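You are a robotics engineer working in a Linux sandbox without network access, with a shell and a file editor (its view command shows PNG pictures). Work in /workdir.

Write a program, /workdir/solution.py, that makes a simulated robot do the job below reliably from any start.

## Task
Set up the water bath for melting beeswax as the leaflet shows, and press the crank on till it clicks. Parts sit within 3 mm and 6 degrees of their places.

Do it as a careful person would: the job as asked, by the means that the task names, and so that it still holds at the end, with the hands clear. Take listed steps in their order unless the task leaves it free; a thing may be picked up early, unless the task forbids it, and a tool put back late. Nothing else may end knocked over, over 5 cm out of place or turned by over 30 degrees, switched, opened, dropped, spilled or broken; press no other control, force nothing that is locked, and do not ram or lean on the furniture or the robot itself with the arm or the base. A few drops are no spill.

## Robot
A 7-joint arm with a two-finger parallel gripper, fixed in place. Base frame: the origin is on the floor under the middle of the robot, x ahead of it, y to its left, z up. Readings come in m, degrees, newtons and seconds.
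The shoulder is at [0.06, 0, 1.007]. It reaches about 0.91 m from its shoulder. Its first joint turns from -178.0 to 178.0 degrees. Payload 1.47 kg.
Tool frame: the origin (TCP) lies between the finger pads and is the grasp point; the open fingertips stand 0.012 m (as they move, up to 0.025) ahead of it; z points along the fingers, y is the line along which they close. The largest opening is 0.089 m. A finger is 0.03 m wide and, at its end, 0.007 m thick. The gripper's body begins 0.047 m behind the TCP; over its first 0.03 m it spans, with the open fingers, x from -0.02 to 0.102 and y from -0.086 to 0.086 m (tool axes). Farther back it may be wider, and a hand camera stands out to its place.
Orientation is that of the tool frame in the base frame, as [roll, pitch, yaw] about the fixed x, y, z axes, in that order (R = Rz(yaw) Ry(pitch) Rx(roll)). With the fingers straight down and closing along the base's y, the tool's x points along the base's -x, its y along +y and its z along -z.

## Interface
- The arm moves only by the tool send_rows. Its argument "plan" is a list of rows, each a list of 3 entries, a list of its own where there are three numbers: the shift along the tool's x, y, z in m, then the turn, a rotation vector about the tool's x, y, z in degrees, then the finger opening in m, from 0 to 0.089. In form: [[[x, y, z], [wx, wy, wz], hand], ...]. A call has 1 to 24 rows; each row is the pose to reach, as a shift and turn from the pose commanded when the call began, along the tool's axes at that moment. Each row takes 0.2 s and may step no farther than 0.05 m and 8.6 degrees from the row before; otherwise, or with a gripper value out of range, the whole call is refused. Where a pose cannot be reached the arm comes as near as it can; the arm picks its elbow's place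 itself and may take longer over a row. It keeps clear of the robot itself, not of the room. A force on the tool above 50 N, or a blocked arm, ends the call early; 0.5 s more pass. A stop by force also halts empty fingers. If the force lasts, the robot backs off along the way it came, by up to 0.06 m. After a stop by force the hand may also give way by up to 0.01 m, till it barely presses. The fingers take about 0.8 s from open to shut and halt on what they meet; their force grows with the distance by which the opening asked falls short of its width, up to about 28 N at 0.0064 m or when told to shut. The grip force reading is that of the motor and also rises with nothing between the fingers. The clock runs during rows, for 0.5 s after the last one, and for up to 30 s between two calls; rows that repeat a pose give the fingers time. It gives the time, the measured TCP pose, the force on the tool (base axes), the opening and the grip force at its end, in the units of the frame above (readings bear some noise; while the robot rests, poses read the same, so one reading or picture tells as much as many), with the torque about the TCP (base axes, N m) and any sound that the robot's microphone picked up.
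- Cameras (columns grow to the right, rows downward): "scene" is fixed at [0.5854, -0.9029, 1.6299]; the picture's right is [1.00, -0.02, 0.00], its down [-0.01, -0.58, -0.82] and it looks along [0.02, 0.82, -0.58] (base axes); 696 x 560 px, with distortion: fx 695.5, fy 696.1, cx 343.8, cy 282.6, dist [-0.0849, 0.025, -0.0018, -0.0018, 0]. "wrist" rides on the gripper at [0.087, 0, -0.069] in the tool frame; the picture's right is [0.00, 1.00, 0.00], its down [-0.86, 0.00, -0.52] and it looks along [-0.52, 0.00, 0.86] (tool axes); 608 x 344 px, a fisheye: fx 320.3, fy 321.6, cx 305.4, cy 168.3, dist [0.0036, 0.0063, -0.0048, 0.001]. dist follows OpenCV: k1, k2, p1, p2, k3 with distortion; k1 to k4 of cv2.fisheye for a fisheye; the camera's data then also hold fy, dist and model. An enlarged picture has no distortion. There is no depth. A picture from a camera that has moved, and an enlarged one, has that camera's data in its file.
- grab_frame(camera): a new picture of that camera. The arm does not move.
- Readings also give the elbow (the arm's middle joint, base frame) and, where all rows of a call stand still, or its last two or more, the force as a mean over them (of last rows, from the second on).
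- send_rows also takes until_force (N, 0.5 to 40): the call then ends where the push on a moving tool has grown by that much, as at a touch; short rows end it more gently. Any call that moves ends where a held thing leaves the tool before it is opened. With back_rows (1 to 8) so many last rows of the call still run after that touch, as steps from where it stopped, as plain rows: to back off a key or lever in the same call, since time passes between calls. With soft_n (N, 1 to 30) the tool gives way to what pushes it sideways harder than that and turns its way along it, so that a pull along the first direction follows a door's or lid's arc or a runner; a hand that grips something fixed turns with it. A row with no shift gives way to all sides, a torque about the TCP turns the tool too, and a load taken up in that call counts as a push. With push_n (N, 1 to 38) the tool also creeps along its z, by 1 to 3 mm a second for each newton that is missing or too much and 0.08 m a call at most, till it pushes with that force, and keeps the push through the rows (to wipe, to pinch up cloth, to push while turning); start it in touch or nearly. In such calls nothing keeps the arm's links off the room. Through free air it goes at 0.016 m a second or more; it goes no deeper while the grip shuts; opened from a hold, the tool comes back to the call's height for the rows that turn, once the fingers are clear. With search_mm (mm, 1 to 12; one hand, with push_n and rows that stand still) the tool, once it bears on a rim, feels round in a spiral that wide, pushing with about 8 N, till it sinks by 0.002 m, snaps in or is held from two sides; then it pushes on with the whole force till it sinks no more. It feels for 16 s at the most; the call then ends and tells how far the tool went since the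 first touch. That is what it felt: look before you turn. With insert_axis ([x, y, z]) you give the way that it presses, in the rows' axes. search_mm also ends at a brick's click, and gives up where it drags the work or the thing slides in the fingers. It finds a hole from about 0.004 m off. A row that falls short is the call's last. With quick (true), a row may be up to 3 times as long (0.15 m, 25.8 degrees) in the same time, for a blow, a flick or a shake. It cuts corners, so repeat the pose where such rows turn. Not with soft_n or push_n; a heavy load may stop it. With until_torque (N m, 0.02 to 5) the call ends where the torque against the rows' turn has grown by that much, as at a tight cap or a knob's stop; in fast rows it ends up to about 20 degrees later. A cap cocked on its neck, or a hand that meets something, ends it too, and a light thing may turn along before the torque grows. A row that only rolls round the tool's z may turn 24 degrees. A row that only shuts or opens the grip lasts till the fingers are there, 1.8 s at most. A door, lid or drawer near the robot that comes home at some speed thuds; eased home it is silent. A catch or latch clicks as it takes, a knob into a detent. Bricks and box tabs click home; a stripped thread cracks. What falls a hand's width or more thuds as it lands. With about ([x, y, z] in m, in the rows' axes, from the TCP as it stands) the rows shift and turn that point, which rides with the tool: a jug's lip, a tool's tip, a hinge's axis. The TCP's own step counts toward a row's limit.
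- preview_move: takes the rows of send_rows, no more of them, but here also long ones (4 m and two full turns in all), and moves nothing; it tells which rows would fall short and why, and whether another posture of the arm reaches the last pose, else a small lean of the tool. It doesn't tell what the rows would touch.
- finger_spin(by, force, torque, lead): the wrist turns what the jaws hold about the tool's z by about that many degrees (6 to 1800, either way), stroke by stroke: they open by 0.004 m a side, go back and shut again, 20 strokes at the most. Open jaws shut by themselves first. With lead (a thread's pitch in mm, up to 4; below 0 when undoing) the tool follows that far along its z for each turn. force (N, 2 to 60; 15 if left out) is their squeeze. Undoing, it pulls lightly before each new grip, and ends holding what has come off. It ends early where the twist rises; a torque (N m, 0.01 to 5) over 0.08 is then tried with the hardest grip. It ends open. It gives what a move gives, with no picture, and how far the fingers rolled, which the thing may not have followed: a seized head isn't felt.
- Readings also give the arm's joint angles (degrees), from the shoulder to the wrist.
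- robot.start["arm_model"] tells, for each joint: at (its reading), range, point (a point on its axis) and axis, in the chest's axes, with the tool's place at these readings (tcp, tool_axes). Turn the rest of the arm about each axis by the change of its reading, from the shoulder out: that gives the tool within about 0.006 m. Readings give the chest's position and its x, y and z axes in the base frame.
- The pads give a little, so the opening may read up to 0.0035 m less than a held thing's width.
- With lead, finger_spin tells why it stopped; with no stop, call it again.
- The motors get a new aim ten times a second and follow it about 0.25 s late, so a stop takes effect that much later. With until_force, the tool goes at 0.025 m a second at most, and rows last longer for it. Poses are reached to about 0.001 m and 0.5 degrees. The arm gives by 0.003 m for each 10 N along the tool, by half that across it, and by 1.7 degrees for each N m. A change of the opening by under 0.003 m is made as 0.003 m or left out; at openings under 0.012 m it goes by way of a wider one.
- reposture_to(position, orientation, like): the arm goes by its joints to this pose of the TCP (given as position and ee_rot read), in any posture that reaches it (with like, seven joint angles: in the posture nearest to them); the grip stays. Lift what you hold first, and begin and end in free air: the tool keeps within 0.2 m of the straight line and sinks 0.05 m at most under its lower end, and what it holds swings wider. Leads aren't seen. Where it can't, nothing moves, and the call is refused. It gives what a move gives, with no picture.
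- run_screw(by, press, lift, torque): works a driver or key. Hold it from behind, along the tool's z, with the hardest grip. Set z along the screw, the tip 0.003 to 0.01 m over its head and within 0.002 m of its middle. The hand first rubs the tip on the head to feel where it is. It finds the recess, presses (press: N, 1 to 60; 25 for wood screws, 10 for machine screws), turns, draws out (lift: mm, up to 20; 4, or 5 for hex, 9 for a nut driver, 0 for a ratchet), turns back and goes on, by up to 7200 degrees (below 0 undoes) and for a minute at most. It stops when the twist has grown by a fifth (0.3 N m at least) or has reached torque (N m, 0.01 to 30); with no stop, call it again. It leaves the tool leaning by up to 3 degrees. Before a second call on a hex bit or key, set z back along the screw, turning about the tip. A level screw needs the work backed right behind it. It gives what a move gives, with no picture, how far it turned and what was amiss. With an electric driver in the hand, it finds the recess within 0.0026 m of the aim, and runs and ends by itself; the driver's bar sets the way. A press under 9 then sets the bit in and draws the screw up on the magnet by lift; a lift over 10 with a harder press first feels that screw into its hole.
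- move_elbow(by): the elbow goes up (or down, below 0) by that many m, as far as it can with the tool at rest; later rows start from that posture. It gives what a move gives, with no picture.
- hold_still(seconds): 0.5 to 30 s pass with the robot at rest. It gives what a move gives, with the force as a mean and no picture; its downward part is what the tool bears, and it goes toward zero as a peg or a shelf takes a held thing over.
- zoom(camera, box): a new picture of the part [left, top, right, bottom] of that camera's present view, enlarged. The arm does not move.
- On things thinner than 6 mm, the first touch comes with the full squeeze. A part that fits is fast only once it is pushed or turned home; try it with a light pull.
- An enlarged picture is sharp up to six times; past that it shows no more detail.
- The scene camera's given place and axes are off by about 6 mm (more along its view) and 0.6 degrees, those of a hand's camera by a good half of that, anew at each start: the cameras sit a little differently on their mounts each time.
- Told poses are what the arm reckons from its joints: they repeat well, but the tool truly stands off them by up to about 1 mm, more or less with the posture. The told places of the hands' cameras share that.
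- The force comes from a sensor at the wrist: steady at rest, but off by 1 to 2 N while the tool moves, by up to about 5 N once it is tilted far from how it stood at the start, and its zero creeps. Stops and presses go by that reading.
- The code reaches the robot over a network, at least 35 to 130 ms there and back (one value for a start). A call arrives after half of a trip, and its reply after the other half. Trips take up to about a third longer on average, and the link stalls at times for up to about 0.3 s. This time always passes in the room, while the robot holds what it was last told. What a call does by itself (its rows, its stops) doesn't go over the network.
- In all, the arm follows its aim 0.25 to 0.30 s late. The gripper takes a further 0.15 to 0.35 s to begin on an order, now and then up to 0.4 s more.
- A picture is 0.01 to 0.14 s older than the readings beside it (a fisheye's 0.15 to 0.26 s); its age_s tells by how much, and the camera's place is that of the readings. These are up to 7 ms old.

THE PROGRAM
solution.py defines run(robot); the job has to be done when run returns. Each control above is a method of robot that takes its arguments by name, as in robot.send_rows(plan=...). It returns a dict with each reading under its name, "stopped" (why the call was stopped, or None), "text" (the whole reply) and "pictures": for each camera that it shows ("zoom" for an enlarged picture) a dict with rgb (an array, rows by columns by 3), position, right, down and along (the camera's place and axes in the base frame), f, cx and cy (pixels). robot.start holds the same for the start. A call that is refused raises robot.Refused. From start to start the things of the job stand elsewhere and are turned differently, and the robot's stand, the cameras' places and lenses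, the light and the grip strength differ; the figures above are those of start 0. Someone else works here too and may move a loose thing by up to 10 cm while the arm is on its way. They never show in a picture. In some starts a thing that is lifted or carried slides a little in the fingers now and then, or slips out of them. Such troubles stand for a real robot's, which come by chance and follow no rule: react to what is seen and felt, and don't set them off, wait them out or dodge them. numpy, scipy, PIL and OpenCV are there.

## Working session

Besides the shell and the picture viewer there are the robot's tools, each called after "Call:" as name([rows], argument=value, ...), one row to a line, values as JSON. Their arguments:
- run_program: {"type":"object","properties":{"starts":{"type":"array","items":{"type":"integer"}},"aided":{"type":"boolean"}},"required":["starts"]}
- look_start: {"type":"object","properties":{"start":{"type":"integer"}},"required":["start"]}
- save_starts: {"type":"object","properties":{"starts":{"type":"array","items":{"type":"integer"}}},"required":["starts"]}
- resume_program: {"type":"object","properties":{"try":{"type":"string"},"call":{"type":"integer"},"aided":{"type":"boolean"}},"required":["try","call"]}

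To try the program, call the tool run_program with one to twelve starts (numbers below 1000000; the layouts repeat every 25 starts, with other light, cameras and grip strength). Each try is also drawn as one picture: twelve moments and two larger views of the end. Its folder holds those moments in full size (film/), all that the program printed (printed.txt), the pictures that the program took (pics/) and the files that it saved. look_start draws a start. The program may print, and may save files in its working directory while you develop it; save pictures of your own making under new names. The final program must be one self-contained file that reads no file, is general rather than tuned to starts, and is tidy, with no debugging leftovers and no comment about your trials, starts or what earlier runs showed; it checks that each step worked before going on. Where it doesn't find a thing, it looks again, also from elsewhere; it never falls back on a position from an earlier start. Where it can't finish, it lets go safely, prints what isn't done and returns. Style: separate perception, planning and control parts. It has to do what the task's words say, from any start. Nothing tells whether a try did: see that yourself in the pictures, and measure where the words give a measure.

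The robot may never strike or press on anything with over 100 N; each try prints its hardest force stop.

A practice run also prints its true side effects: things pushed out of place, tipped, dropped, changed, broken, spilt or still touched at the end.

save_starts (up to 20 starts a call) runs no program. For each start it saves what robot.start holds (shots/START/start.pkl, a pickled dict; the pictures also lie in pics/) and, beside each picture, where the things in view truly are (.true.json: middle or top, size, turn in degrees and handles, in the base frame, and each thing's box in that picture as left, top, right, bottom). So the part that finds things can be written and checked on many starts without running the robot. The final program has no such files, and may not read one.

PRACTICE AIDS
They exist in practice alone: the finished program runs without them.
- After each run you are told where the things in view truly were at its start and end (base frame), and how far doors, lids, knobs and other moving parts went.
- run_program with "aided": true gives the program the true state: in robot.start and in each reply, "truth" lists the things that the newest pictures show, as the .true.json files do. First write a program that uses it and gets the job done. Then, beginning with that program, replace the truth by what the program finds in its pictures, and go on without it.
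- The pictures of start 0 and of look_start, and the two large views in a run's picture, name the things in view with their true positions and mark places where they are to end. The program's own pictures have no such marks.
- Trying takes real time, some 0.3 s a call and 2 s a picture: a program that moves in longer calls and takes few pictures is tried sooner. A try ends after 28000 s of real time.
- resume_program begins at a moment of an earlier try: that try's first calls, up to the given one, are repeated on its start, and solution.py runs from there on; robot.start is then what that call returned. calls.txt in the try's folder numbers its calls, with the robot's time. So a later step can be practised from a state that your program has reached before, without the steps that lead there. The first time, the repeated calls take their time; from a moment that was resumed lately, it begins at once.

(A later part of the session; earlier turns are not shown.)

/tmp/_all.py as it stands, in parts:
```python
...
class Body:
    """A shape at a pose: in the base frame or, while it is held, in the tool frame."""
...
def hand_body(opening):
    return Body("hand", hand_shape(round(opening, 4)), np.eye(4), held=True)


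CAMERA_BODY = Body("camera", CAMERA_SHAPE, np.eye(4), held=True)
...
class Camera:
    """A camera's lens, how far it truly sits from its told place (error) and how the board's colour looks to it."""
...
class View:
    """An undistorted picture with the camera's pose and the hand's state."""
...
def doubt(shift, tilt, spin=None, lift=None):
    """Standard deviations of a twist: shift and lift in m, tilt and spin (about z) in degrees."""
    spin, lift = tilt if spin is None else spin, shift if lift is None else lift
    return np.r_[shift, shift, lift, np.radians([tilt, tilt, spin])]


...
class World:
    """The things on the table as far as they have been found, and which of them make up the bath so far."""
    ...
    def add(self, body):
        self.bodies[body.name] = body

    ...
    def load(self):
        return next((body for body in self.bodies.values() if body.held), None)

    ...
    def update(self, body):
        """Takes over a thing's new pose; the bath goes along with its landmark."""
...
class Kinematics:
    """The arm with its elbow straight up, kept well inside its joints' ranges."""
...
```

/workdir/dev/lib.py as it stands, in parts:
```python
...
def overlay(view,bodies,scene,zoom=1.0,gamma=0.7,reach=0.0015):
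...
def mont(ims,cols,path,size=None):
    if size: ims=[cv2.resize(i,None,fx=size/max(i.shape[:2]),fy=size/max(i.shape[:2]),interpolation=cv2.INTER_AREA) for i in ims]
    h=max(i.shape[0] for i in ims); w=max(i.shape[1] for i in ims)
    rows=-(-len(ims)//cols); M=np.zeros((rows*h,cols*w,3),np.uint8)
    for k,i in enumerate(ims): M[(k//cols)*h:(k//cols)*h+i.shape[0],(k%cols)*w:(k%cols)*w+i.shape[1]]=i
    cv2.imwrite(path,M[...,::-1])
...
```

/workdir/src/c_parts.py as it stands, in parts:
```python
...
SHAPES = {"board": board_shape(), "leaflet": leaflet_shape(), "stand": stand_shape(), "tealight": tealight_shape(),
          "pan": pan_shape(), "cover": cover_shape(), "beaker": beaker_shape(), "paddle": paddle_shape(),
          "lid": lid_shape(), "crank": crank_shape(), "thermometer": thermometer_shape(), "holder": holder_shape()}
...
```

```bash
cd /workdir && grep -v '^   \|^  #' runs/011_start6/log.txt | cut -c1-230 | head -75; grep -n -A8 "'until_force': 22" runs/011_start6/log.txt | cut -c1-250 | head -14;  grep -n -B3 -A1 "'until_force': 36" runs/011_start6/log.txt | cut -c1-250 | head -7
```

```text
[10] plan tealight direct=True lean 0/0 w38 cost 1.3 grip [0.0, -0.0, 32.6] 0.6s
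[11] track tealight True d[0.3, -0.3, 0.6] r[-0.1, -0.1, 0.0] agree [0.86, 0.64] vs truth [-0.8, -0.4, -0.2] tilt 0.1/0 0.1s
[12] track tealight(held) True d[0.1, -0.1, -1.0] r[0.1, -0.2, 0.0] agree [0.82, 0.46] vs truth [-0.4, 0.2, -0.1] tilt 0.3/0 0.1s
[13] track tealight(held) True d[-0.6, -0.0, 1.5] r[0.1, 1.1, -0.0] agree [0.83, 0.56] vs truth [-0.9, 0.1, -1.7] tilt 1.3/1 0.1s
[14] track stand True d[0.3, 0.3, -0.1] r[-0.0, 0.1, -0.1] agree [0.7, 0.78] vs truth [-0.5, -0.0, -1.4] tilt 0.1/0 0.4s
[15] match tealight d[0.0, -0.0, -0.1] r[0.0, 0.1, -0.0] [0.83, 0.53] stand d[-0.0, 0.1, 0.1] r[0.1, -0.0, 0.0] [0.72, 0.79] slip [[-0.0, 0.1, 0.1], [0.1, -0.1, -0.3]]
lowered to 0.8
[16] track tealight True d[-0.6, -0.5, -0.0] r[-0.3, -0.5, -0.0] agree [0.86, 0.71] vs truth [-0.8, 0.2, -1.0] tilt 0.4/0 0.2s
== install tealight done at call 55; misfit [1.2, 0.4]
[18] seems moved thermometer
[19] find thermometer 3 ([834.9, -101.1, 762.7], 89.0, 0.66) 0.4s
[20] plan pan direct=True lean 0/0 w3 cost 0.1 grip [0.0, -46.5, 60.5] 0.7s
[21] track pan True d[-0.1, 0.8, 0.1] r[0.0, 0.1, -0.0] agree [0.63, 0.65] vs truth [-0.3, -0.5, -1.2] tilt 0.1/0 0.3s
[22] track pan(held) True d[1.0, 1.3, 0.9] r[-1.3, 0.6, -0.1] agree [0.64, 0.65] vs truth [-0.3, -0.2, -1.2] tilt 1.7/1 0.2s
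[23] track pan(held) True d[-0.8, -1.0, 0.3] r[0.8, -0.7, 0.3] agree [0.67, 0.71] vs truth [-0.8, -0.5, -1.7] tilt 1.3/1 0.2s
[24] track stand True d[-0.2, -0.7, 0.4] r[-0.1, 0.0, 0.1] agree [0.52, 0.76] vs truth [-0.8, -0.6, -0.9] tilt 0.1/0 0.3s
[25] match pan d[-0.1, -0.0, -0.0] r[0.0, -0.1, 0.0] [0.66, 0.77] stand d[-0.3, -0.3, 0.1] r[-0.0, 0.0, -0.0] [0.55, 0.77] slip [[-0.2, 0.0, 0.0], [-0.3, 0.1, 0.1]]
[26] track pan(held) True d[0.3, -0.0, 0.0] r[-0.1, 0.2, -0.0] agree [0.69, 0.73] vs truth [-0.2, -0.4, -1.9] tilt 0.2/0 0.2s
[27] track stand True d[0.3, 0.2, -0.1] r[-0.1, -0.0, 0.0] agree [0.54, 0.77] vs truth [-0.8, -0.7, -0.9] tilt 0.2/0 0.3s
[28] match pan d[-0.1, -0.1, -0.0] r[-0.0, -0.1, -0.0] [0.68, 0.78] stand d[-0.2, -0.3, 0.1] r[-0.0, 0.0, -0.0] [0.59, 0.77] slip [[-0.3, -0.0, 0.0], [-0.2, 0.1, 0.0]]
lowered to 0.1
[29] track pan True d[0.3, 0.4, 0.1] r[0.4, -0.2, -0.1] agree [0.68, 0.8] vs truth [-0.7, 0.3, -1.6] tilt 0.4/0 0.2s
== install pan done at call 88; misfit [0.4, 0.4]
[31] plan cover direct=True lean 45/45 w18 cost 5.8 grip [57.0, 8.8, 40.5] 2.1s
[32] track cover True d[-0.0, 0.9, -1.2] r[-0.0, 0.0, -0.3] agree [0.44, 0.78] vs truth [-1.0, 1.0, -2.0] tilt 0.1/0 0.3s
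[33] track cover(held) True d[-0.8, 0.0, 1.1] r[-0.1, 0.0, -0.6] agree [0.44, 0.78] vs truth [-0.9, 0.8, -2.4] tilt 0.3/0 0.3s
[34] track cover(held) True d[1.5, -0.6, -0.5] r[0.4, -0.4, 0.3] agree [0.77, 0.67] vs truth [-0.5, -0.2, -0.8] tilt 0.5/0 0.3s
[35] track pan True d[0.1, 0.1, 0.1] r[-0.1, 0.0, -0.0] agree [0.0, 0.7] vs truth [-0.5, 0.4, -1.5] tilt 0.4/0 0.2s
[36] match cover d[-0.1, 0.2, 0.2] r[-0.0, -0.0, 0.0] [0.78, 0.67] pan d[0.2, -0.1, -0.0] r[0.0, 0.0, 0.0] [0.0, 0.7] slip [[0.0, 0.0, 0.0], [0.1, 0.3, 0.2]]
lowered to -0.1
[37] track cover True d[-0.3, 0.1, 0.3] r[-0.2, 0.5, -0.1] agree [0.75, 0.74] vs truth [-0.1, 0.5, -0.8] tilt 0.6/0 0.3s
== install cover done at call 116; misfit [0.5, 0.6]
[39] plan beaker direct=True lean 8/8 w54 cost 0.1 grip [-1.6, 0.0, 84.4] 0.2s
[40] track beaker True d[0.1, 0.6, -0.2] r[-0.0, -0.0, 0.0] agree [0.53, 0.6] vs truth [-0.3, -0.8, -1.5] tilt 0.0/0 0.4s
[41] track beaker(held) True d[-0.2, 0.1, 0.1] r[-0.1, -0.2, -0.0] agree [0.58, 0.67] vs truth [-0.0, -0.8, -1.4] tilt 0.2/0 0.4s
[42] track beaker(held) True d[-0.5, -0.3, 0.2] r[0.1, -0.1, 0.0] agree [0.64, 0.64] vs truth [-0.5, 0.0, -1.6] tilt 0.1/0 0.4s
[43] track cover True d[0.0, -0.3, 0.2] r[-0.1, -0.1, 0.2] agree [0.64, 0.63] vs truth [-0.1, 0.2, -0.7] tilt 0.5/0 0.3s
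[44] match beaker d[0.2, -0.1, -0.2] r[0.0, -0.0, 0.0] [0.64, 0.65] cover d[0.2, 0.1, 0.0] r[-0.0, -0.0, 0.0] [0.65, 0.64] slip [[-0.1, -0.1, -0.1], [0.2, 0.0, 0.0]]
lowered to 1.5
[45] track beaker True d[0.1, -0.3, -0.3] r[-0.2, -0.1, 0.0] agree [0.68, 0.65] vs truth [-0.4, 0.3, -2.0] tilt 0.1/0 0.4s
== install beaker done at call 145; misfit [1.3, 0.1]
[47] plan paddle direct=True lean 8/8 w8 cost 0.1 grip [-1.7, 1.0, 112.1] 1.2s
[48] track paddle True d[0.2, 0.5, -0.5] r[-0.1, -0.0, 0.2] agree [0.82, 0.9] vs truth [-0.7, -0.2, -1.3] tilt 0.1/0 0.2s
[49] track paddle(held) True d[-0.1, -0.2, 0.6] r[0.2, 0.1, 0.3] agree [0.81, 0.9] vs truth [-0.1, -0.2, -2.0] tilt 0.2/0 0.2s
[50] track paddle(held) True d[-0.3, 0.0, 0.3] r[0.0, 0.0, 0.1] agree [0.79, 0.9] vs truth [-0.1, 0.5, -1.7] tilt 0.4/0 0.2s
[51] track cover True d[-0.3, 0.1, -0.1] r[-0.1, 0.0, 0.1] agree [0.67, 0.68] vs truth [-0.3, 0.4, -0.8] tilt 0.6/0 0.3s
[52] match paddle d[-0.1, -0.1, -0.3] r[0.0, 0.0, -0.0] [0.78, 0.9] cover d[-0.2, 0.1, 0.1] r[-0.0, -0.0, -0.0] [0.68, 0.69] beaker d[0.2, 0.1, -0.0] r[0.1, -0.2, 0.0] [0.54, 0.69] slip [[-0.1, 0.3, 0.1], [-0.1, -0.2, -0.1]]
lowered to 3.3
[53] track paddle(held) True d[-0.4, 0.0, 2.5] r[0.4, -0.1, -2.6] agree [0.81, 0.9] vs truth [-0.8, -0.1, -1.7] tilt 0.5/1 0.2s
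[54] track cover True d[0.3, -0.2, 0.0] r[-0.0, -0.1, -0.0] agree [0.69, 0.7] vs truth [-0.3, 0.4, -0.6] tilt 0.5/0 0.3s
[55] match paddle d[0.1, 0.0, -0.3] r[0.0, 0.0, -0.0] [0.81, 0.9] cover d[-0.0, 0.1, 0.0] r[-0.0, -0.0, -0.0] [0.71, 0.71] beaker d[0.2, 0.1, 0.0] r[-0.1, 0.1, -0.0] [0.55, 0.71] slip [[0.0, 0.2, 0.0], [0.1, -0.1, 0.1]]
[56] track paddle(held) True d[0.0, -0.0, 0.3] r[0.0, 0.1, -0.0] agree [0.8, 0.9] vs truth [-0.4, 0.7, -2.6] tilt 0.3/0 0.2s
[57] track cover True d[-0.0, 0.0, -0.3] r[0.1, -0.0, -0.1] agree [0.67, 0.7] vs truth [-0.3, 0.5, -0.8] tilt 0.5/0 0.3s
[58] match paddle d[0.0, 0.0, -0.4] r[-0.0, -0.0, -0.0] [0.8, 0.9] cover d[-0.1, 0.1, 0.1] r[-0.0, -0.0, 0.1] [0.71, 0.69] beaker d[-0.1, 0.2, 0.0] r[0.0, -0.0, 0.0] [0.55, 0.7] slip [[-0.0, 0.2, 0.1], [0.1, -0.2, 0.1]]
lowered to 1.3
[59] track paddle True d[0.4, -0.2, -0.0] r[0.1, -0.1, 0.3] agree [0.81, 0.88] vs truth [-0.6, 0.4, -1.5] tilt 0.2/0 0.2s
== install paddle done at call 188; misfit [1.5, 0.6]
[61] plan lid direct=True lean 8/8 w57 cost 1.9 grip [-2.5, 0.0, 29.8] 1.4s
[62] track lid True d[0.1, -0.1, 0.0] r[0.0, -0.0, 0.0] agree [0.92, 0.85] vs truth [-0.4, -0.1, -0.8] tilt 0.0/0 0.2s
[63] track lid(held) True d[0.2, 0.2, -0.2] r[0.0, -0.1, 0.0] agree [0.87, 0.8] vs truth [-0.3, -0.2, -0.7] tilt 0.1/0 0.1s
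[64] track lid(held) True d[-0.5, -0.0, 0.4] r[-0.2, -0.5, -0.0] agree [0.83, 0.77] vs truth [-0.6, 0.0, -1.2] tilt 0.6/0 0.2s
[65] track cover True d[0.0, -0.2, -0.1] r[0.0, -0.0, -0.0] agree [0.6, 0.69] vs truth [-0.4, 0.4, -0.7] tilt 0.4/0 0.2s
[66] match lid d[0.1, 0.1, -0.1] r[-0.0, 0.1, -0.0] [0.84, 0.78] cover d[0.1, 0.0, 0.1] r[-0.0, -0.0, -0.0] [0.6, 0.69] beaker d[0.2, 0.3, -0.0] r[-0.1, 0.1, -0.0] [0.6, 0.74] paddle d[0.1, 0.2, 0.0] r[-0.1, 0.0, 0.1] [0.69, 0.85]
lowered to 0.5
[67] track lid True d[-0.2, 0.5, 0.0] r[0.6, 0.4, -0.0] agree [0.9, 0.87] vs truth [-0.2, 0.2, -1.3] tilt 0.7/0 0.2s
== install lid done at call 217; misfit [0.6, 0.7]
[69] plan crank direct=True lean 22/22 w22 cost 1.3 grip [-1.6, 0.9, 31.8] 1.6s
[70] track crank True d[0.0, 0.6, -0.4] r[-0.0, -0.1, 0.5] agree [0.79, 0.0] vs truth [-0.7, 0.8, -1.7] tilt 0.1/0 0.1s
[71] track crank(held) True d[-0.4, -0.3, 0.4] r[0.2, -0.3, 0.0] agree [0.77, 0.0] vs truth [-1.0, 0.4, -2.2] tilt 0.4/0 0.1s
[72] track crank(held) True d[-0.2, 0.3, 0.0] r[-0.9, -0.6, -0.4] agree [0.79, 0.66] vs truth [-0.6, 0.1, -1.4] tilt 1.1/0 0.2s
[73] track cover True d[0.0, -0.2, 0.2] r[-0.0, -0.1, -0.1] agree [0.82, 0.65] vs truth [-0.3, 0.2, -0.5] tilt 0.4/0 0.2s
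[74] match crank d[0.1, -0.0, -0.2] r[0.0, 0.3, -0.0] [0.8, 0.67] cover d[-0.1, -0.0, -0.0] r[-0.0, -0.0, -0.0] [0.82, 0.65] paddle d[0.0, 0.1, 0.0] r[0.1, -0.0, -0.0] [0.66, 0.72] slip [[0.0, 0.1, 0.0], [-0.1, 0.0, -0.2]]
lowered to 4.0
[75] track crank True d[-4.1, -0.3, 1.1] r[-0.0, 1.6, -0.5] agree [0.84, 0.76] vs truth [-0.4, 0.0, -1.6] tilt 0.3/0 0.2s
== install crank done at call 249; misfit [3.5, 0.6]
321:  #242 send t328 n13 {'until_force': 22.0} [724.8, 142.9, 940.7] F [-1.0, 0.2, 12.8] w 21.6 q [-7, 28, 23, 93, -18, 37, 14] 
322-      lag [1.1, 1.1, 11.0] 0.63
323:  #243 send t331 n12 {'until_force': 22.0} [726.1, 143.9, 939.2] F [-2.5, -0.6, 23.0] w 21.6 q [-6, 28, 22, 94, -19, 35, 15] heard: snap
324-      lag [2.4, 2.1, 20.0] 1.31
325-      rest [2.5, 2.2, 20.0] 1.41 F [-2.0, -0.2, 23.1]
326-  #245 send t334 n2  [725.5, 144.1, 939.5] F [0.5, 1.4, 0.2] w 30.4 q [-6, 28, 22, 94, -18, 35, 15] 
327-      lag [-0.7, 0.1, 0.3] 0.0
328-  #246 send t336 n8  [704.3, 138.7, 964.4] F [0.3, 1.2, 0.3] w 30.4 q [-8, 23, 24, 97, -15, 38, 12] 
329-      lag [-1.5, -1.6, -20.3] 1.43
330-      rest [-1.4, -1.6, -20.5] 1.43 F [0.2, 1.2, 0.2]
331-[75] track crank True d[-4.1, -0.3, 1.1] r[-0.0, 1.6, -0.5] agree [0.84, 0.76] vs truth [-0.4, 0.0, -1.6] tilt 0.3/0 0.2s
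338-      lag [0.0, 0.3, 0.6] 0.3
339-  #253 send t345 n11 {'until_force': 3.5} [729.8, 143.8, 954.2] F [0.4, 0.8, 0.8] w 0.0 q [0, 38, 20, 69, -16, 64, 20] stopped in row 11: TOUCH
340-lowered to 0.5
341:  #254 send t348 n13 {'until_force': 36.0} [730.9, 144.0, 954.0] F [-0.6, 0.3, 12.1] w 0.0 q [0, 38, 20, 70, -16, 63, 20] 
342-      lag [1.1, 0.2, 11.3] 0.54
343:  #255 send t351 n12 {'until_force': 36.0} [732.2, 144.6, 954.0] F [-1.6, -0.2, 23.6] w 0.0 q [0, 38, 20, 70, -16, 62, 20] 
344-      lag [2.4, 0.8, 21.8] 1.14
```

```bash
cd /workdir && grep -n -A14 "plan cover" runs/011_start0/log.txt | grep -v "rest \|lag" | cut -c1-200 | head -12; echo; grep -n -A14 "plan cover" runs/011_start3/log.txt | grep -v "rest \|lag" | cut -c1-200 | head -12; echo;  grep -A8 "plan cover" runs/011_start5/log.txt | cut -c1-420 | head -12; echo; grep -v '^   \|^  #' runs/011_start1/log.txt | sed -n '/plan cover/,$p' | cut -c1-200 | head -34
```

```text
100:[28] plan cover direct=True lean 15/15 w26 cost 4.5 grip [-57.0, 5.4, 41.6] 2.0s
101-  #87 send t131 n22  [777.2, 60.7, 840.3] F [0.4, -0.4, 0.9] w 38.0 q [14, 53, -11, 61, -4, 57, 60] 
104-[29] track cover True d[0.3, -0.1, 0.4] r[-0.0, -0.1, -0.0] agree [0.84, 0.78] vs truth [0.4, 0.0, 0.7] tilt 0.1/0 0.3s
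105-  #91 send t133 n1  [780.0, 58.9, 826.5] F [0.0, -0.2, 0.1] w 38.0 q [14, 55, -11, 60, -4, 56, 61] 
107-  #92 send t135 n7 {'until_force': 3.5} [782.7, 53.4, 803.4] F [0.4, 0.4, 0.5] w 38.0 q [13, 57, -11, 60, -4, 54, 60] 
109-  #93 send t137 n7 {'until_force': 3.5} [785.6, 51.4, 792.6] F [-0.2, 0.3, 0.0] w 38.0 q [13, 59, -11, 59, -4, 54, 60] 
111-  #94 send t139 n2  [785.5, 51.4, 792.9] F [0.1, 0.5, 0.2] w 28.0 q [13, 59, -11, 59, -4, 54, 60] 
113-  #95 send t140 n5  [785.1, 51.8, 816.3] F [-0.2, -0.2, -1.1] w 28.0 q [13, 57, -11, 58, -4, 56, 60] 
--
123:[33] plan cover direct=True lean 38/38 w13 cost 2.3 grip [-53.1, -0.0, 43.0] 0.4s
124-  #111 send t152 n13  [843.8, 102.2, 832.8] F [0.4, -0.5, -0.4] w 24.8 q [-16, 62, 33, 65, -4, 29, -45] 
127-[34] track cover True d[0.2, 0.1, 0.3] r[0.0, -0.1, 0.1] agree [0.64, 0.75] vs truth [-0.3, 0.2, 0.5] tilt 0.1/0 0.3s

98:[26] plan cover direct=True lean 38/38 w18 cost 4.5 grip [54.1, -5.0, 41.4] 1.9s
99-  #88 send t132 n11  [855.0, -59.0, 830.9] F [0.0, 0.2, 0.1] w 30.0 q [-13, 56, 11, 69, 17, 21, -41] 
102-[27] track cover True d[-0.2, -0.1, 0.2] r[-0.0, -0.0, 0.1] agree [0.77, 0.77] vs truth [-0.3, 1.5, 0.4] tilt 0.1/0 0.2s
103-  #92 send t134 n1  [863.3, -55.0, 819.4] F [-0.1, 0.3, 0.0] w 30.0 q [-12, 60, 11, 64, 17, 22, -40] 
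105-  #93 send t136 n7 {'until_force': 3.5} [876.6, -51.1, 801.1] F [0.0, 0.2, 0.1] w 30.0 q [-11, 65, 10, 57, 16, 24, -39] 
107-  #94 send t138 n7 {'until_force': 3.5} [883.6, -49.8, 792.1] F [-0.1, 0.3, 0.0] w 30.0 q [-10, 69, 10, 52, 16, 25, -39] 
109-  #95 send t140 n2  [883.6, -49.8, 792.1] F [0.0, 0.3, 0.1] w 0.0 q [-10, 69, 10, 52, 16, 25, -39] 
111-  #96 send t141 n2  [883.6, -49.7, 792.1] F [0.0, 0.3, 0.0] w 30.0 q [-10, 69, 10, 52, 16, 25, -39] 
--
120:[30] plan cover direct=True lean 22/22 w13 cost 1.3 grip [-58.8, 0.0, 43.3] 0.5s
121-  #109 send t152 n11  [805.9, -98.8, 840.6] F [0.0, 0.1, 0.4] w 24.9 q [12, 56, -29, 65, 14, 44, 31] 
124-[31] track cover True d[-0.2, -0.5, 0.6] r[-0.1, 0.0, -0.4] agree [0.72, 0.67] vs truth [-0.3, 0.4, 0.9] tilt 0.1/0 0.3s

[26] plan cover direct=True lean 0/0 w26 cost 0.5 grip [-57.0, 0.0, 39.4] 0.7s
  #88 send t126 n6  [535.0, -405.1, 903.3] F [0.2, 0.1, -0.8] w 38.1 q [-175, -69, 91, 76, 69, 92, -82] out of reach, approached as far as the arm can: row 3 (row 3: joint 1 at its end (1 is at the shoulder); short by 0.01 m and 1.0 degrees)
!! Trouble the arm stopped on its way (None)
      rest [0.0, -0.4, 0.0] 0.14 F [0.3, 0.2, -0.2]
[27] track cover True d[0.2, 0.1, 0.0] r[-0.0, 0.0, 0.0] agree [0.8, 0.74] vs truth [0.5, 0.3, 1.2] tilt 0.0/0 0.3s
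[28] plan cover direct=True lean 0/0 w26 cost 0.5 grip [-57.0, 0.0, 39.4] 0.1s
  #95 send t130 n5  [536.2, -405.6, 901.4] F [0.4, -0.2, 0.2] w 38.1 q [-175, -69, 92, 76, 69, 92, -82] out of reach, approached as far as the arm can: row 1 (row 1: joint 1 at its end (1 is at the shoulder); short by 0.007 m and 1.0 degrees)
!! Trouble the arm stopped on its way (None)
      rest [0.0, 0.0, -0.1] 0.1 F [0.1, -0.2, 0.0]
[29] track cover True d[-0.1, 0.0, -0.0] r[0.0, 0.0, -0.0] agree [0.78, 0.75] vs truth [0.4, 0.3, 1.2] tilt 0.0/0 0.3s
[30] plan cover direct=True lean 0/0 w26 cost 0.5 grip [-57.0, 0.0, 39.4] 0.1s
  #102 send t133 n5  [536.3, -405.3, 900.5] F [0.0, 0.1, -0.1] w 38.1 q [-175, -69, 92, 76, 69, 92, -82] out of reach, approached as far as the arm can: row 1 (row 1: joint 1 at its end (1 is at the shoulder); short by 0.006 m and 1.0 degrees)

[26] plan cover direct=True lean 15/15 w13 cost 6.0 grip [-62.4, 0.0, 41.7] 1.9s
[27] track cover True d[0.1, 0.4, -0.0] r[-0.1, 0.1, -0.0] agree [0.88, 0.78] vs truth [-0.1, -0.9, 0.6] tilt 0.1/0 0.3s
[28] track cover(held) True d[0.3, 0.1, 0.3] r[0.0, 0.4, -0.1] agree [0.81, 0.73] vs truth [0.1, -0.8, -0.1] tilt 0.2/0 0.3s
[29] track cover(held) True d[0.1, -0.0, -0.3] r[0.1, -0.4, -0.0] agree [0.81, 0.75] vs truth [-0.0, -0.1, 0.4] tilt 0.4/1 0.3s
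[30] track pan True d[-0.0, 0.4, -0.1] r[-0.0, -0.1, -0.1] agree [0.0, 0.67] vs truth [0.2, -0.9, -0.2] tilt 0.2/0 0.2s
[31] match cover d[0.0, -0.1, 0.0] r[-0.0, -0.0, -0.0] [0.81, 0.74] pan d[0.2, 0.0, 0.0] r[0.0, 0.0, -0.0] [0.0, 0.66] slip [[0.0, 0.0, 0.0], [0.2, 0.1, 0.3]]
lowered to 0.7
[32] track cover True d[0.1, -0.3, 0.3] r[-0.1, 0.1, -0.0] agree [0.83, 0.76] vs truth [0.3, -1.2, 1.4] tilt 0.2/0 0.3s
== install cover done at call 111; misfit [1.5, 0.3]
[34] plan beaker direct=True lean 8/8 w54 cost 0.1 grip [-1.6, 0.0, 84.4] 0.2s
[35] track beaker True d[0.9, -0.0, -0.5] r[-0.1, -0.1, 0.0] agree [0.65, 0.7] vs truth [0.3, -1.1, -0.4] tilt 0.1/0 0.5s
!! Trouble it isn't in the hand
[36] track beaker True d[-6.2, 0.4, -4.6] r[-4.6, -5.6, -0.0] agree [0.21, 0.44] vs truth [1.5, -2.2, 27.6] tilt 7.5/14 0.3s
[37] plan beaker direct=True lean 9/8 w54 cost 0.1 grip [-1.6, 0.0, 84.4] 0.2s
[38] track beaker True d[3.4, -3.0, -7.0] r[0.0, 1.6, -0.1] agree [0.35, 0.36] vs truth [-1.9, 1.8, 21.7] tilt 6.3/0 0.4s
!! Trouble the fingers missed it
[39] track beaker True d[11.4, -2.7, 0.3] r[-1.6, -0.9, -0.1] agree [0.39, 0.35] vs truth [-3.1, 3.3, 21.8] tilt 8.1/0 0.5s
[40] plan beaker direct=True lean 9/8 w54 cost 0.1 grip [-1.6, 0.0, 84.4] 0.2s
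[41] track beaker True d[-0.1, -0.1, -2.4] r[5.5, 4.8, -0.0] agree [0.48, 0.45] vs truth [0.3, -0.9, 19.9] tilt 0.9/0 0.4s
[42] track beaker(held) True d[0.2, -0.9, 0.3] r[0.6, 0.2, 0.1] agree [0.51, 0.57] vs truth [0.1, -0.9, 20.0] tilt 0.4/0 0.4s
[43] track beaker(held) True d[0.7, -0.6, 0.1] r[0.4, 0.7, 0.1] agree [0.55, 0.55] vs truth [-0.3, -0.8, 19.7] tilt 0.8/0 0.5s
[44] track cover True d[-0.3, 0.3, -0.2] r[0.0, 0.0, 0.0] agree [0.72, 0.7] vs truth [0.0, -0.9, 1.2] tilt 0.2/0 0.4s
[45] match beaker d[0.0, -0.0, -0.0] r[-0.0, -0.1, -0.0] [0.55, 0.55] cover d[0.1, 0.1, 0.0] r[-0.0, -0.0, 0.0] [0.72, 0.7] slip [[-0.0, -0.1, -0.0], [0.1, -0.1, 0.0]]
lowered to 21.1
[46] track beaker(held) True d[0.1, -0.0, -0.0] r[0.1, 0.1, 0.0] agree [0.55, 0.54] vs truth [-0.1, -0.6, 19.7] tilt 0.2/0 0.5s
[47] track cover True d[-0.2, -0.0, -0.1] r[-0.1, 0.0, 0.0] agree [0.72, 0.69] vs truth [-0.1, -0.8, 1.2] tilt 0.3/0 0.3s
[48] match beaker d[-0.1, -0.0, -0.0] r[-0.0, -0.0, -0.0] [0.55, 0.56] cover d[0.0, 0.1, 0.1] r[0.0, -0.0, -0.0] [0.71, 0.69] slip [[-0.1, -0.0, -0.1], [0.0, -0.2, 0.1]]
lowered to 20.9
[49] track beaker(held) True d[-0.1, 0.1, 0.1] r[0.0, -0.0, 0.0] agree [0.55, 0.55] vs truth [0.6, -0.8, 20.2] tilt 0.5/1 0.4s
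[50] track cover True d[0.4, -1.0, 0.0] r[0.0, -0.0, -0.2] agree [0.71, 0.69] vs truth [0.3, -0.7, 1.3] tilt 0.2/0 0.3s
[51] match beaker d[-0.0, -0.1, -0.1] r[0.0, 0.0, 0.0] [0.55, 0.55] cover d[-0.1, 0.1, 0.1] r[-0.0, -0.0, 0.0] [0.72, 0.69] slip [[-0.0, 0.1, -0.0], [-0.0, -0.1, -0.1]]
lowered to 21.2
!! Trouble it doesn't go in
[52] track beaker(held) True d[0.2, 0.1, 0.1] r[-0.1, 0.1, -0.0] agree [0.54, 0.55] vs truth [-0.2, -1.0, 19.8] tilt 0.1/0 0.5s
```

```bash
cd /workdir && sed -n 111,122p runs/011_start0/log.txt | grep -v "rest \|lag"| cut -c1-330; echo; grep -A14 "^\[35\] track beaker" runs/011_start1/log.txt | grep -v "rest \|lag" | cut -c1-330; echo; grep "^  #" runs/011_start5/log.txt | sed 's/.*q \(\[[^]]*\]\).*/\1/' | uniq | head -32 | tr '\n' ' '; echo; grep -h "heard\|left the\|slip[^ ]" runs/011_*/log.txt | sed 's/F .*q \[[^]]*\]//' | cut -c1-200 | head -20
```

```text
  #94 send t139 n2  [785.5, 51.4, 792.9] F [0.1, 0.5, 0.2] w 28.0 q [13, 59, -11, 59, -4, 54, 60] 
  #95 send t140 n5  [785.1, 51.8, 816.3] F [-0.2, -0.2, -1.1] w 28.0 q [13, 57, -11, 58, -4, 56, 60] 
[30] track cover(held) True d[-0.0, 0.9, -0.8] r[0.0, 0.1, 0.2] agree [0.69, 0.83] vs truth [0.2, -0.3, 0.5] tilt 0.2/0 0.3s
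  #99 send t144 n12  [748.4, 88.3, 925.8] F [0.6, 0.0, 0.1] w 0.0 q [15, 38, -7, 72, -6, 57, 45] heard: thud|stopped in row 6: the held thing left the tool; the commanded pose is now the measured one
!! Trouble the arm stopped on its way (stopped in row 6: the held thing left the tool; the commanded pose is now the measured one)
[31] track cover False d[0.0, 0.0, 0.0] r[0.0, 0.0, 0.0] agree [0.21, 0.16] vs truth [-45.5, 45.9, 133.8] tilt 0.3/0 0.3s
[32] find cover 4 ([827.5, 87.1, 766.6], 0.3, 0.67) 1.0s

[35] track beaker True d[0.9, -0.0, -0.5] r[-0.1, -0.1, 0.0] agree [0.65, 0.7] vs truth [0.3, -1.1, -0.4] tilt 0.1/0 0.5s
  #119 send t161 n2  [382.4, 324.3, 869.4] F [-0.2, -0.1, -0.1] w 65.6 q [20, 1, 24, 135, 0, 35, -1] 
  #120 send t163 n7 {'until_force': 3.5} [383.7, 326.8, 846.5] F [0.0, 0.0, 0.1] w 65.6 q [20, 4, 24, 136, -3, 32, 0] 
  #121 send t165 n7 {'until_force': 3.5} [385.2, 327.5, 834.1] F [-0.1, -0.1, -0.2] w 65.6 q [21, 6, 24, 136, -4, 30, 1] 
  #122 send t167 n2  [385.0, 327.6, 834.5] F [-0.3, 0.1, 0.1] w 53.2 q [21, 6, 24, 136, -4, 30, 1] 
  #123 send t169 n5  [388.2, 326.8, 867.9] F [-0.8, -1.5, 4.4] w 0.0 q [20, 2, 24, 134, -1, 35, 0] stopped in row 5: the held thing left the tool; the commanded pose is now the measured one
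!! Trouble it isn't in the hand
[36] track beaker True d[-6.2, 0.4, -4.6] r[-4.6, -5.6, -0.0] agree [0.21, 0.44] vs truth [1.5, -2.2, 27.6] tilt 7.5/14 0.3s
[37] plan beaker direct=True lean 9/8 w54 cost 0.1 grip [-1.6, 0.0, 84.4] 0.2s
  #130 send t174 n6  [366.2, 332.4, 909.2] F [0.0, 0.2, -0.4] w 66.0 q [22, -4, 26, 133, -4, 42, -14] 

[-34, -11, -3, 106, 0, 84, 0] [-49, 2, 0, 120, -45, 39, 92] [-84, 26, 25, 92, 23, 43, -45] [-86, -14, 34, 131, 45, 50, -111] [-108, -22, 45, 128, 29, 63, -25] [-79, -85, 56, 137, 40, 91, 43] [-73, -48, 39, 153, 66, 59, -59] [-122, -28, 83, 143, 39, 47, -23] [-126, -27, 88, 143, 40, 44, -23] [-133, -26, 97, 144, 42, 40, -24] [-137, -26, 102, 144, 44, 38, -26] [-129, -26, 92, 144, 40, 42, -23] [-164, -43, 119, 106, 45, 57, -21] [-165, -44, 120, 106, 46, 56, -22] [-166, -45, 121, 106, 46, 56, -22] [-166, -46, 121, 106, 47, 56, -23] [-166, -46, 122, 106, 47, 55, -23] [-163, -42, 116, 105, 43, 60, -21] [-125, -39, 99, 121, 45, 60, 25] [-127, -40, 102, 121, 47, 59, 24] [-130, -41, 105, 122, 49, 56, 23] [-131, -42, 107, 122, 51, 55, 22] [-128, -40, 103, 121, 48, 58, 24] [-173, -43, 117, 91, 41, 71, -80] [-171, -44, 117, 93, 41, 68, -80] [-172, -44, 118, 93, 42, 67, -80] [-172, -45, 118, 94, 43, 66, -81] [-172, -46, 118, 94, 43, 66, -81] [-171, -43, 115, 91, 40, 72, -79] [-175, -69, 91, 76, 69, 92, -82] [-175, -69, 92, 76, 69, 92, -82] [-175, -72, 90, 77, 72, 92, -82] 
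  #99 send t144 n12  [748.4, 88.3, 925.8]  heard: thud|stopped in row 6: the held thing left the tool; the commanded pose is now the measured one
!! Trouble the arm stopped on its way (stopped in row 6: the held thing left the tool; the commanded pose is now the measured one)
  #123 send t169 n5  [388.2, 326.8, 867.9]  stopped in row 5: the held thing left the tool; the commanded pose is now the measured one
  #276 send t376 n12 {'until_force': 22.0} [658.6, -334.7, 929.1]  heard: snap
  #243 send t331 n12 {'until_force': 22.0} [726.1, 143.9, 939.2]  heard: snap
```

```bash
cd /workdir && cat > dev/rec.py <<'E'
exec(open('/workdir/dev/lib.py').read())
import types
class Run:
    def __init__(s,d):
        s.d='/workdir/runs/'+d; D=pickle.load(open(s.d+'/rec.pkl','rb')); s.rec=D['rec']; s.start=st=D['start']
        s.eyes=types.SimpleNamespace(wrist=Camera('wrist',st['pictures']['wrist'],doubt(0.004,0.4),doubt(0.0003,0.03)),scene=Camera('scene',st['pictures']['scene'],doubt(0.008,0.7),doubt(0.001,0.01)))
        s.kin=Kinematics(st)
    def rgb(s,call): return np.ascontiguousarray(cv2.imread(f'{s.d}/pics/{call:03d}_zoom.png')[...,::-1])
    def views(s,i):
        out=[]
        for e in s.rec[i]['views']:
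            v=View.__new__(View); v.__dict__.update({k:x for k,x in e.items() if k not in('error','beige')}); v.camera=getattr(s.eyes,e['camera']); v.camera.error=e['error']; v.camera.beige=e['beige']
            v.rgb=s.rgb(e['call']); v._levels={}; v._oriented=None; v.hand=[hand_body(v.opening)]+[CAMERA_BODY]*(e['camera']!='wrist'); out.append(v)
        return out
    def world(s,i,key='before'):
        st=s.rec[i].get(key) or s.rec[i]['before']; w=World(); w.table=st['table']; w.installed=list(st['installed'])
        for n,(p,h) in st['bodies'].items():
            if n in SHAPES: w.add(Body(n,SHAPES[n],p.copy(),h))
        return w
    def ims(s,i,key='after',names=None):
        w=s.world(i,key); n=s.rec[i]['name']
        names=names or [n]+list(s.rec[i].get('names',[]))
        return [overlay(v,[w[k] for k in names if k in w.bodies],list(w.bodies.values())) for v in s.views(i)]
if __name__=='__main__':
    ims=[]
    for a in sys.argv[1:]:
        d,ii=a.split(':'); R=Run(d)
        for i in ii.split(','): ims+=R.ims(int(i))
    mont(ims,min(4,len(ims)),'/workdir/pics/a.png',400 if len(ims)>2 else 600)
E
python3 dev/rec.py 011_start0:29 011_start3:27,31 011_start1:36
```

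```text
[ WARN:0@0.297] global loadsave.cpp:275 findDecoder imread_('/workdir/runs/011_start0/pics/089_zoom.png'): can't open/read file: check file path/integrity
Traceback (most recent call last):
  File "/workdir/dev/rec.py", line 28, in <module>
    for i in ii.split(','): ims+=R.ims(int(i))
                                 ~~~~~^^^^^^^^
  File "/workdir/dev/rec.py", line 23, in ims
    return [overlay(v,[w[k] for k in names if k in w.bodies],list(w.bodies.values())) for v in s.views(i)]
                                                                                               ~~~~~~~^^^
  File "/workdir/dev/rec.py", line 13, in views
    v.rgb=s.rgb(e['call']); v._levels={}; v._oriented=None; v.hand=[hand_body(v.opening)]+[CAMERA_BODY]*(e['camera']!='wrist'); out.append(v)
          ~~~~~^^^^^^^^^^^
  File "/workdir/dev/rec.py", line 8, in rgb
    def rgb(s,call): return np.ascontiguousarray(cv2.imread(f'{s.d}/pics/{call:03d}_zoom.png')[...,::-1])
                                                 ~~~~~~~~~~~~~~~~~~~~~~~~~~~~~~~~~~~~~~~~~~~~~^^^^^^^^^^
TypeError: 'NoneType' object is not subscriptable
```

View /workdir/pics/a.png

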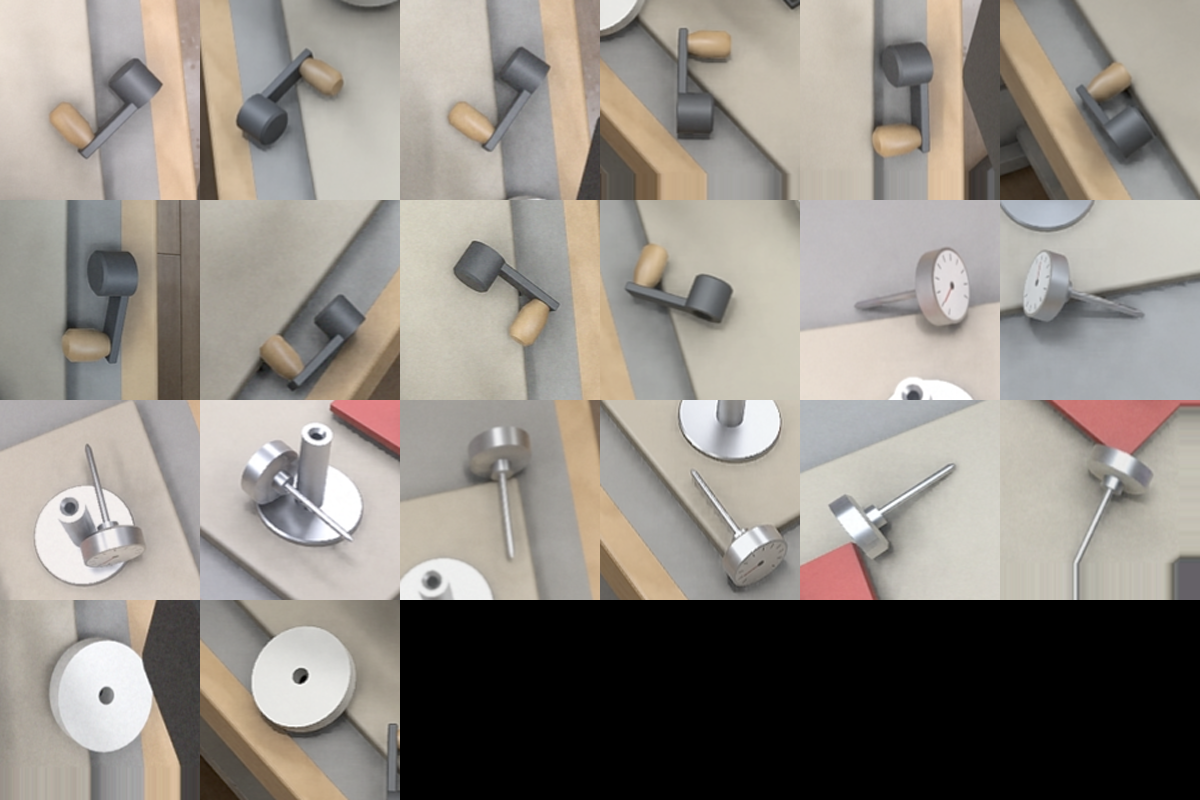

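```bash
cd /workdir && ls && wc -l src/*.py && cat build.sh && ls runs | tail -20 && ls runs/011_start0 && ls runs/011_start0/pics | head -20 && ls runs/011_start0/pics | wc -l
```

```text
__pycache__
build.sh
dev
pics
runs
shots
show.py
solution.py
src
start0
   157 src/a_geometry.py
   178 src/b_shape.py
   200 src/c_parts.py
   319 src/d_fit.py
   205 src/e_scan.py
   229 src/f_world.py
   176 src/g_plan.py
   229 src/h_grasp.py
    92 src/i_arm.py
   153 src/j_observe.py
   267 src/k_job.py
  2205 total
#!/bin/bash
# usage: build.sh [extra files]
cd /workdir
python3 - "$@" <<'P'
import sys,glob
parts=[open(f).read().strip('\n') for f in sorted(glob.glob('src/*.py'))+sys.argv[1:]]
open('solution.py','w').write('\n\n\n'.join(parts)+'\n')
P
python3 -m py_compile solution.py && wc -l solution.py
009_start1
009_start10
009_start11
009_start12
009_start2
009_start3
009_start4
009_start5
009_start6
009_start7
009_start8
009_start9
010_start3
010_start6
011_start0
011_start1
011_start2
011_start3
011_start5
011_start6
calls.txt
film
film.png
log.txt
pics
printed.txt
rec.pkl
solution.py
000_scene.json
000_scene.png
000_wrist.json
000_wrist.png
001_zoom.json
001_zoom.png
006_zoom.json
006_zoom.png
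007_zoom.json
007_zoom.png
008_zoom.json
008_zoom.png
009_zoom.json
009_zoom.png
013_zoom.json
013_zoom.png
017_zoom.json
017_zoom.png
018_zoom.json
018_zoom.png
194
```

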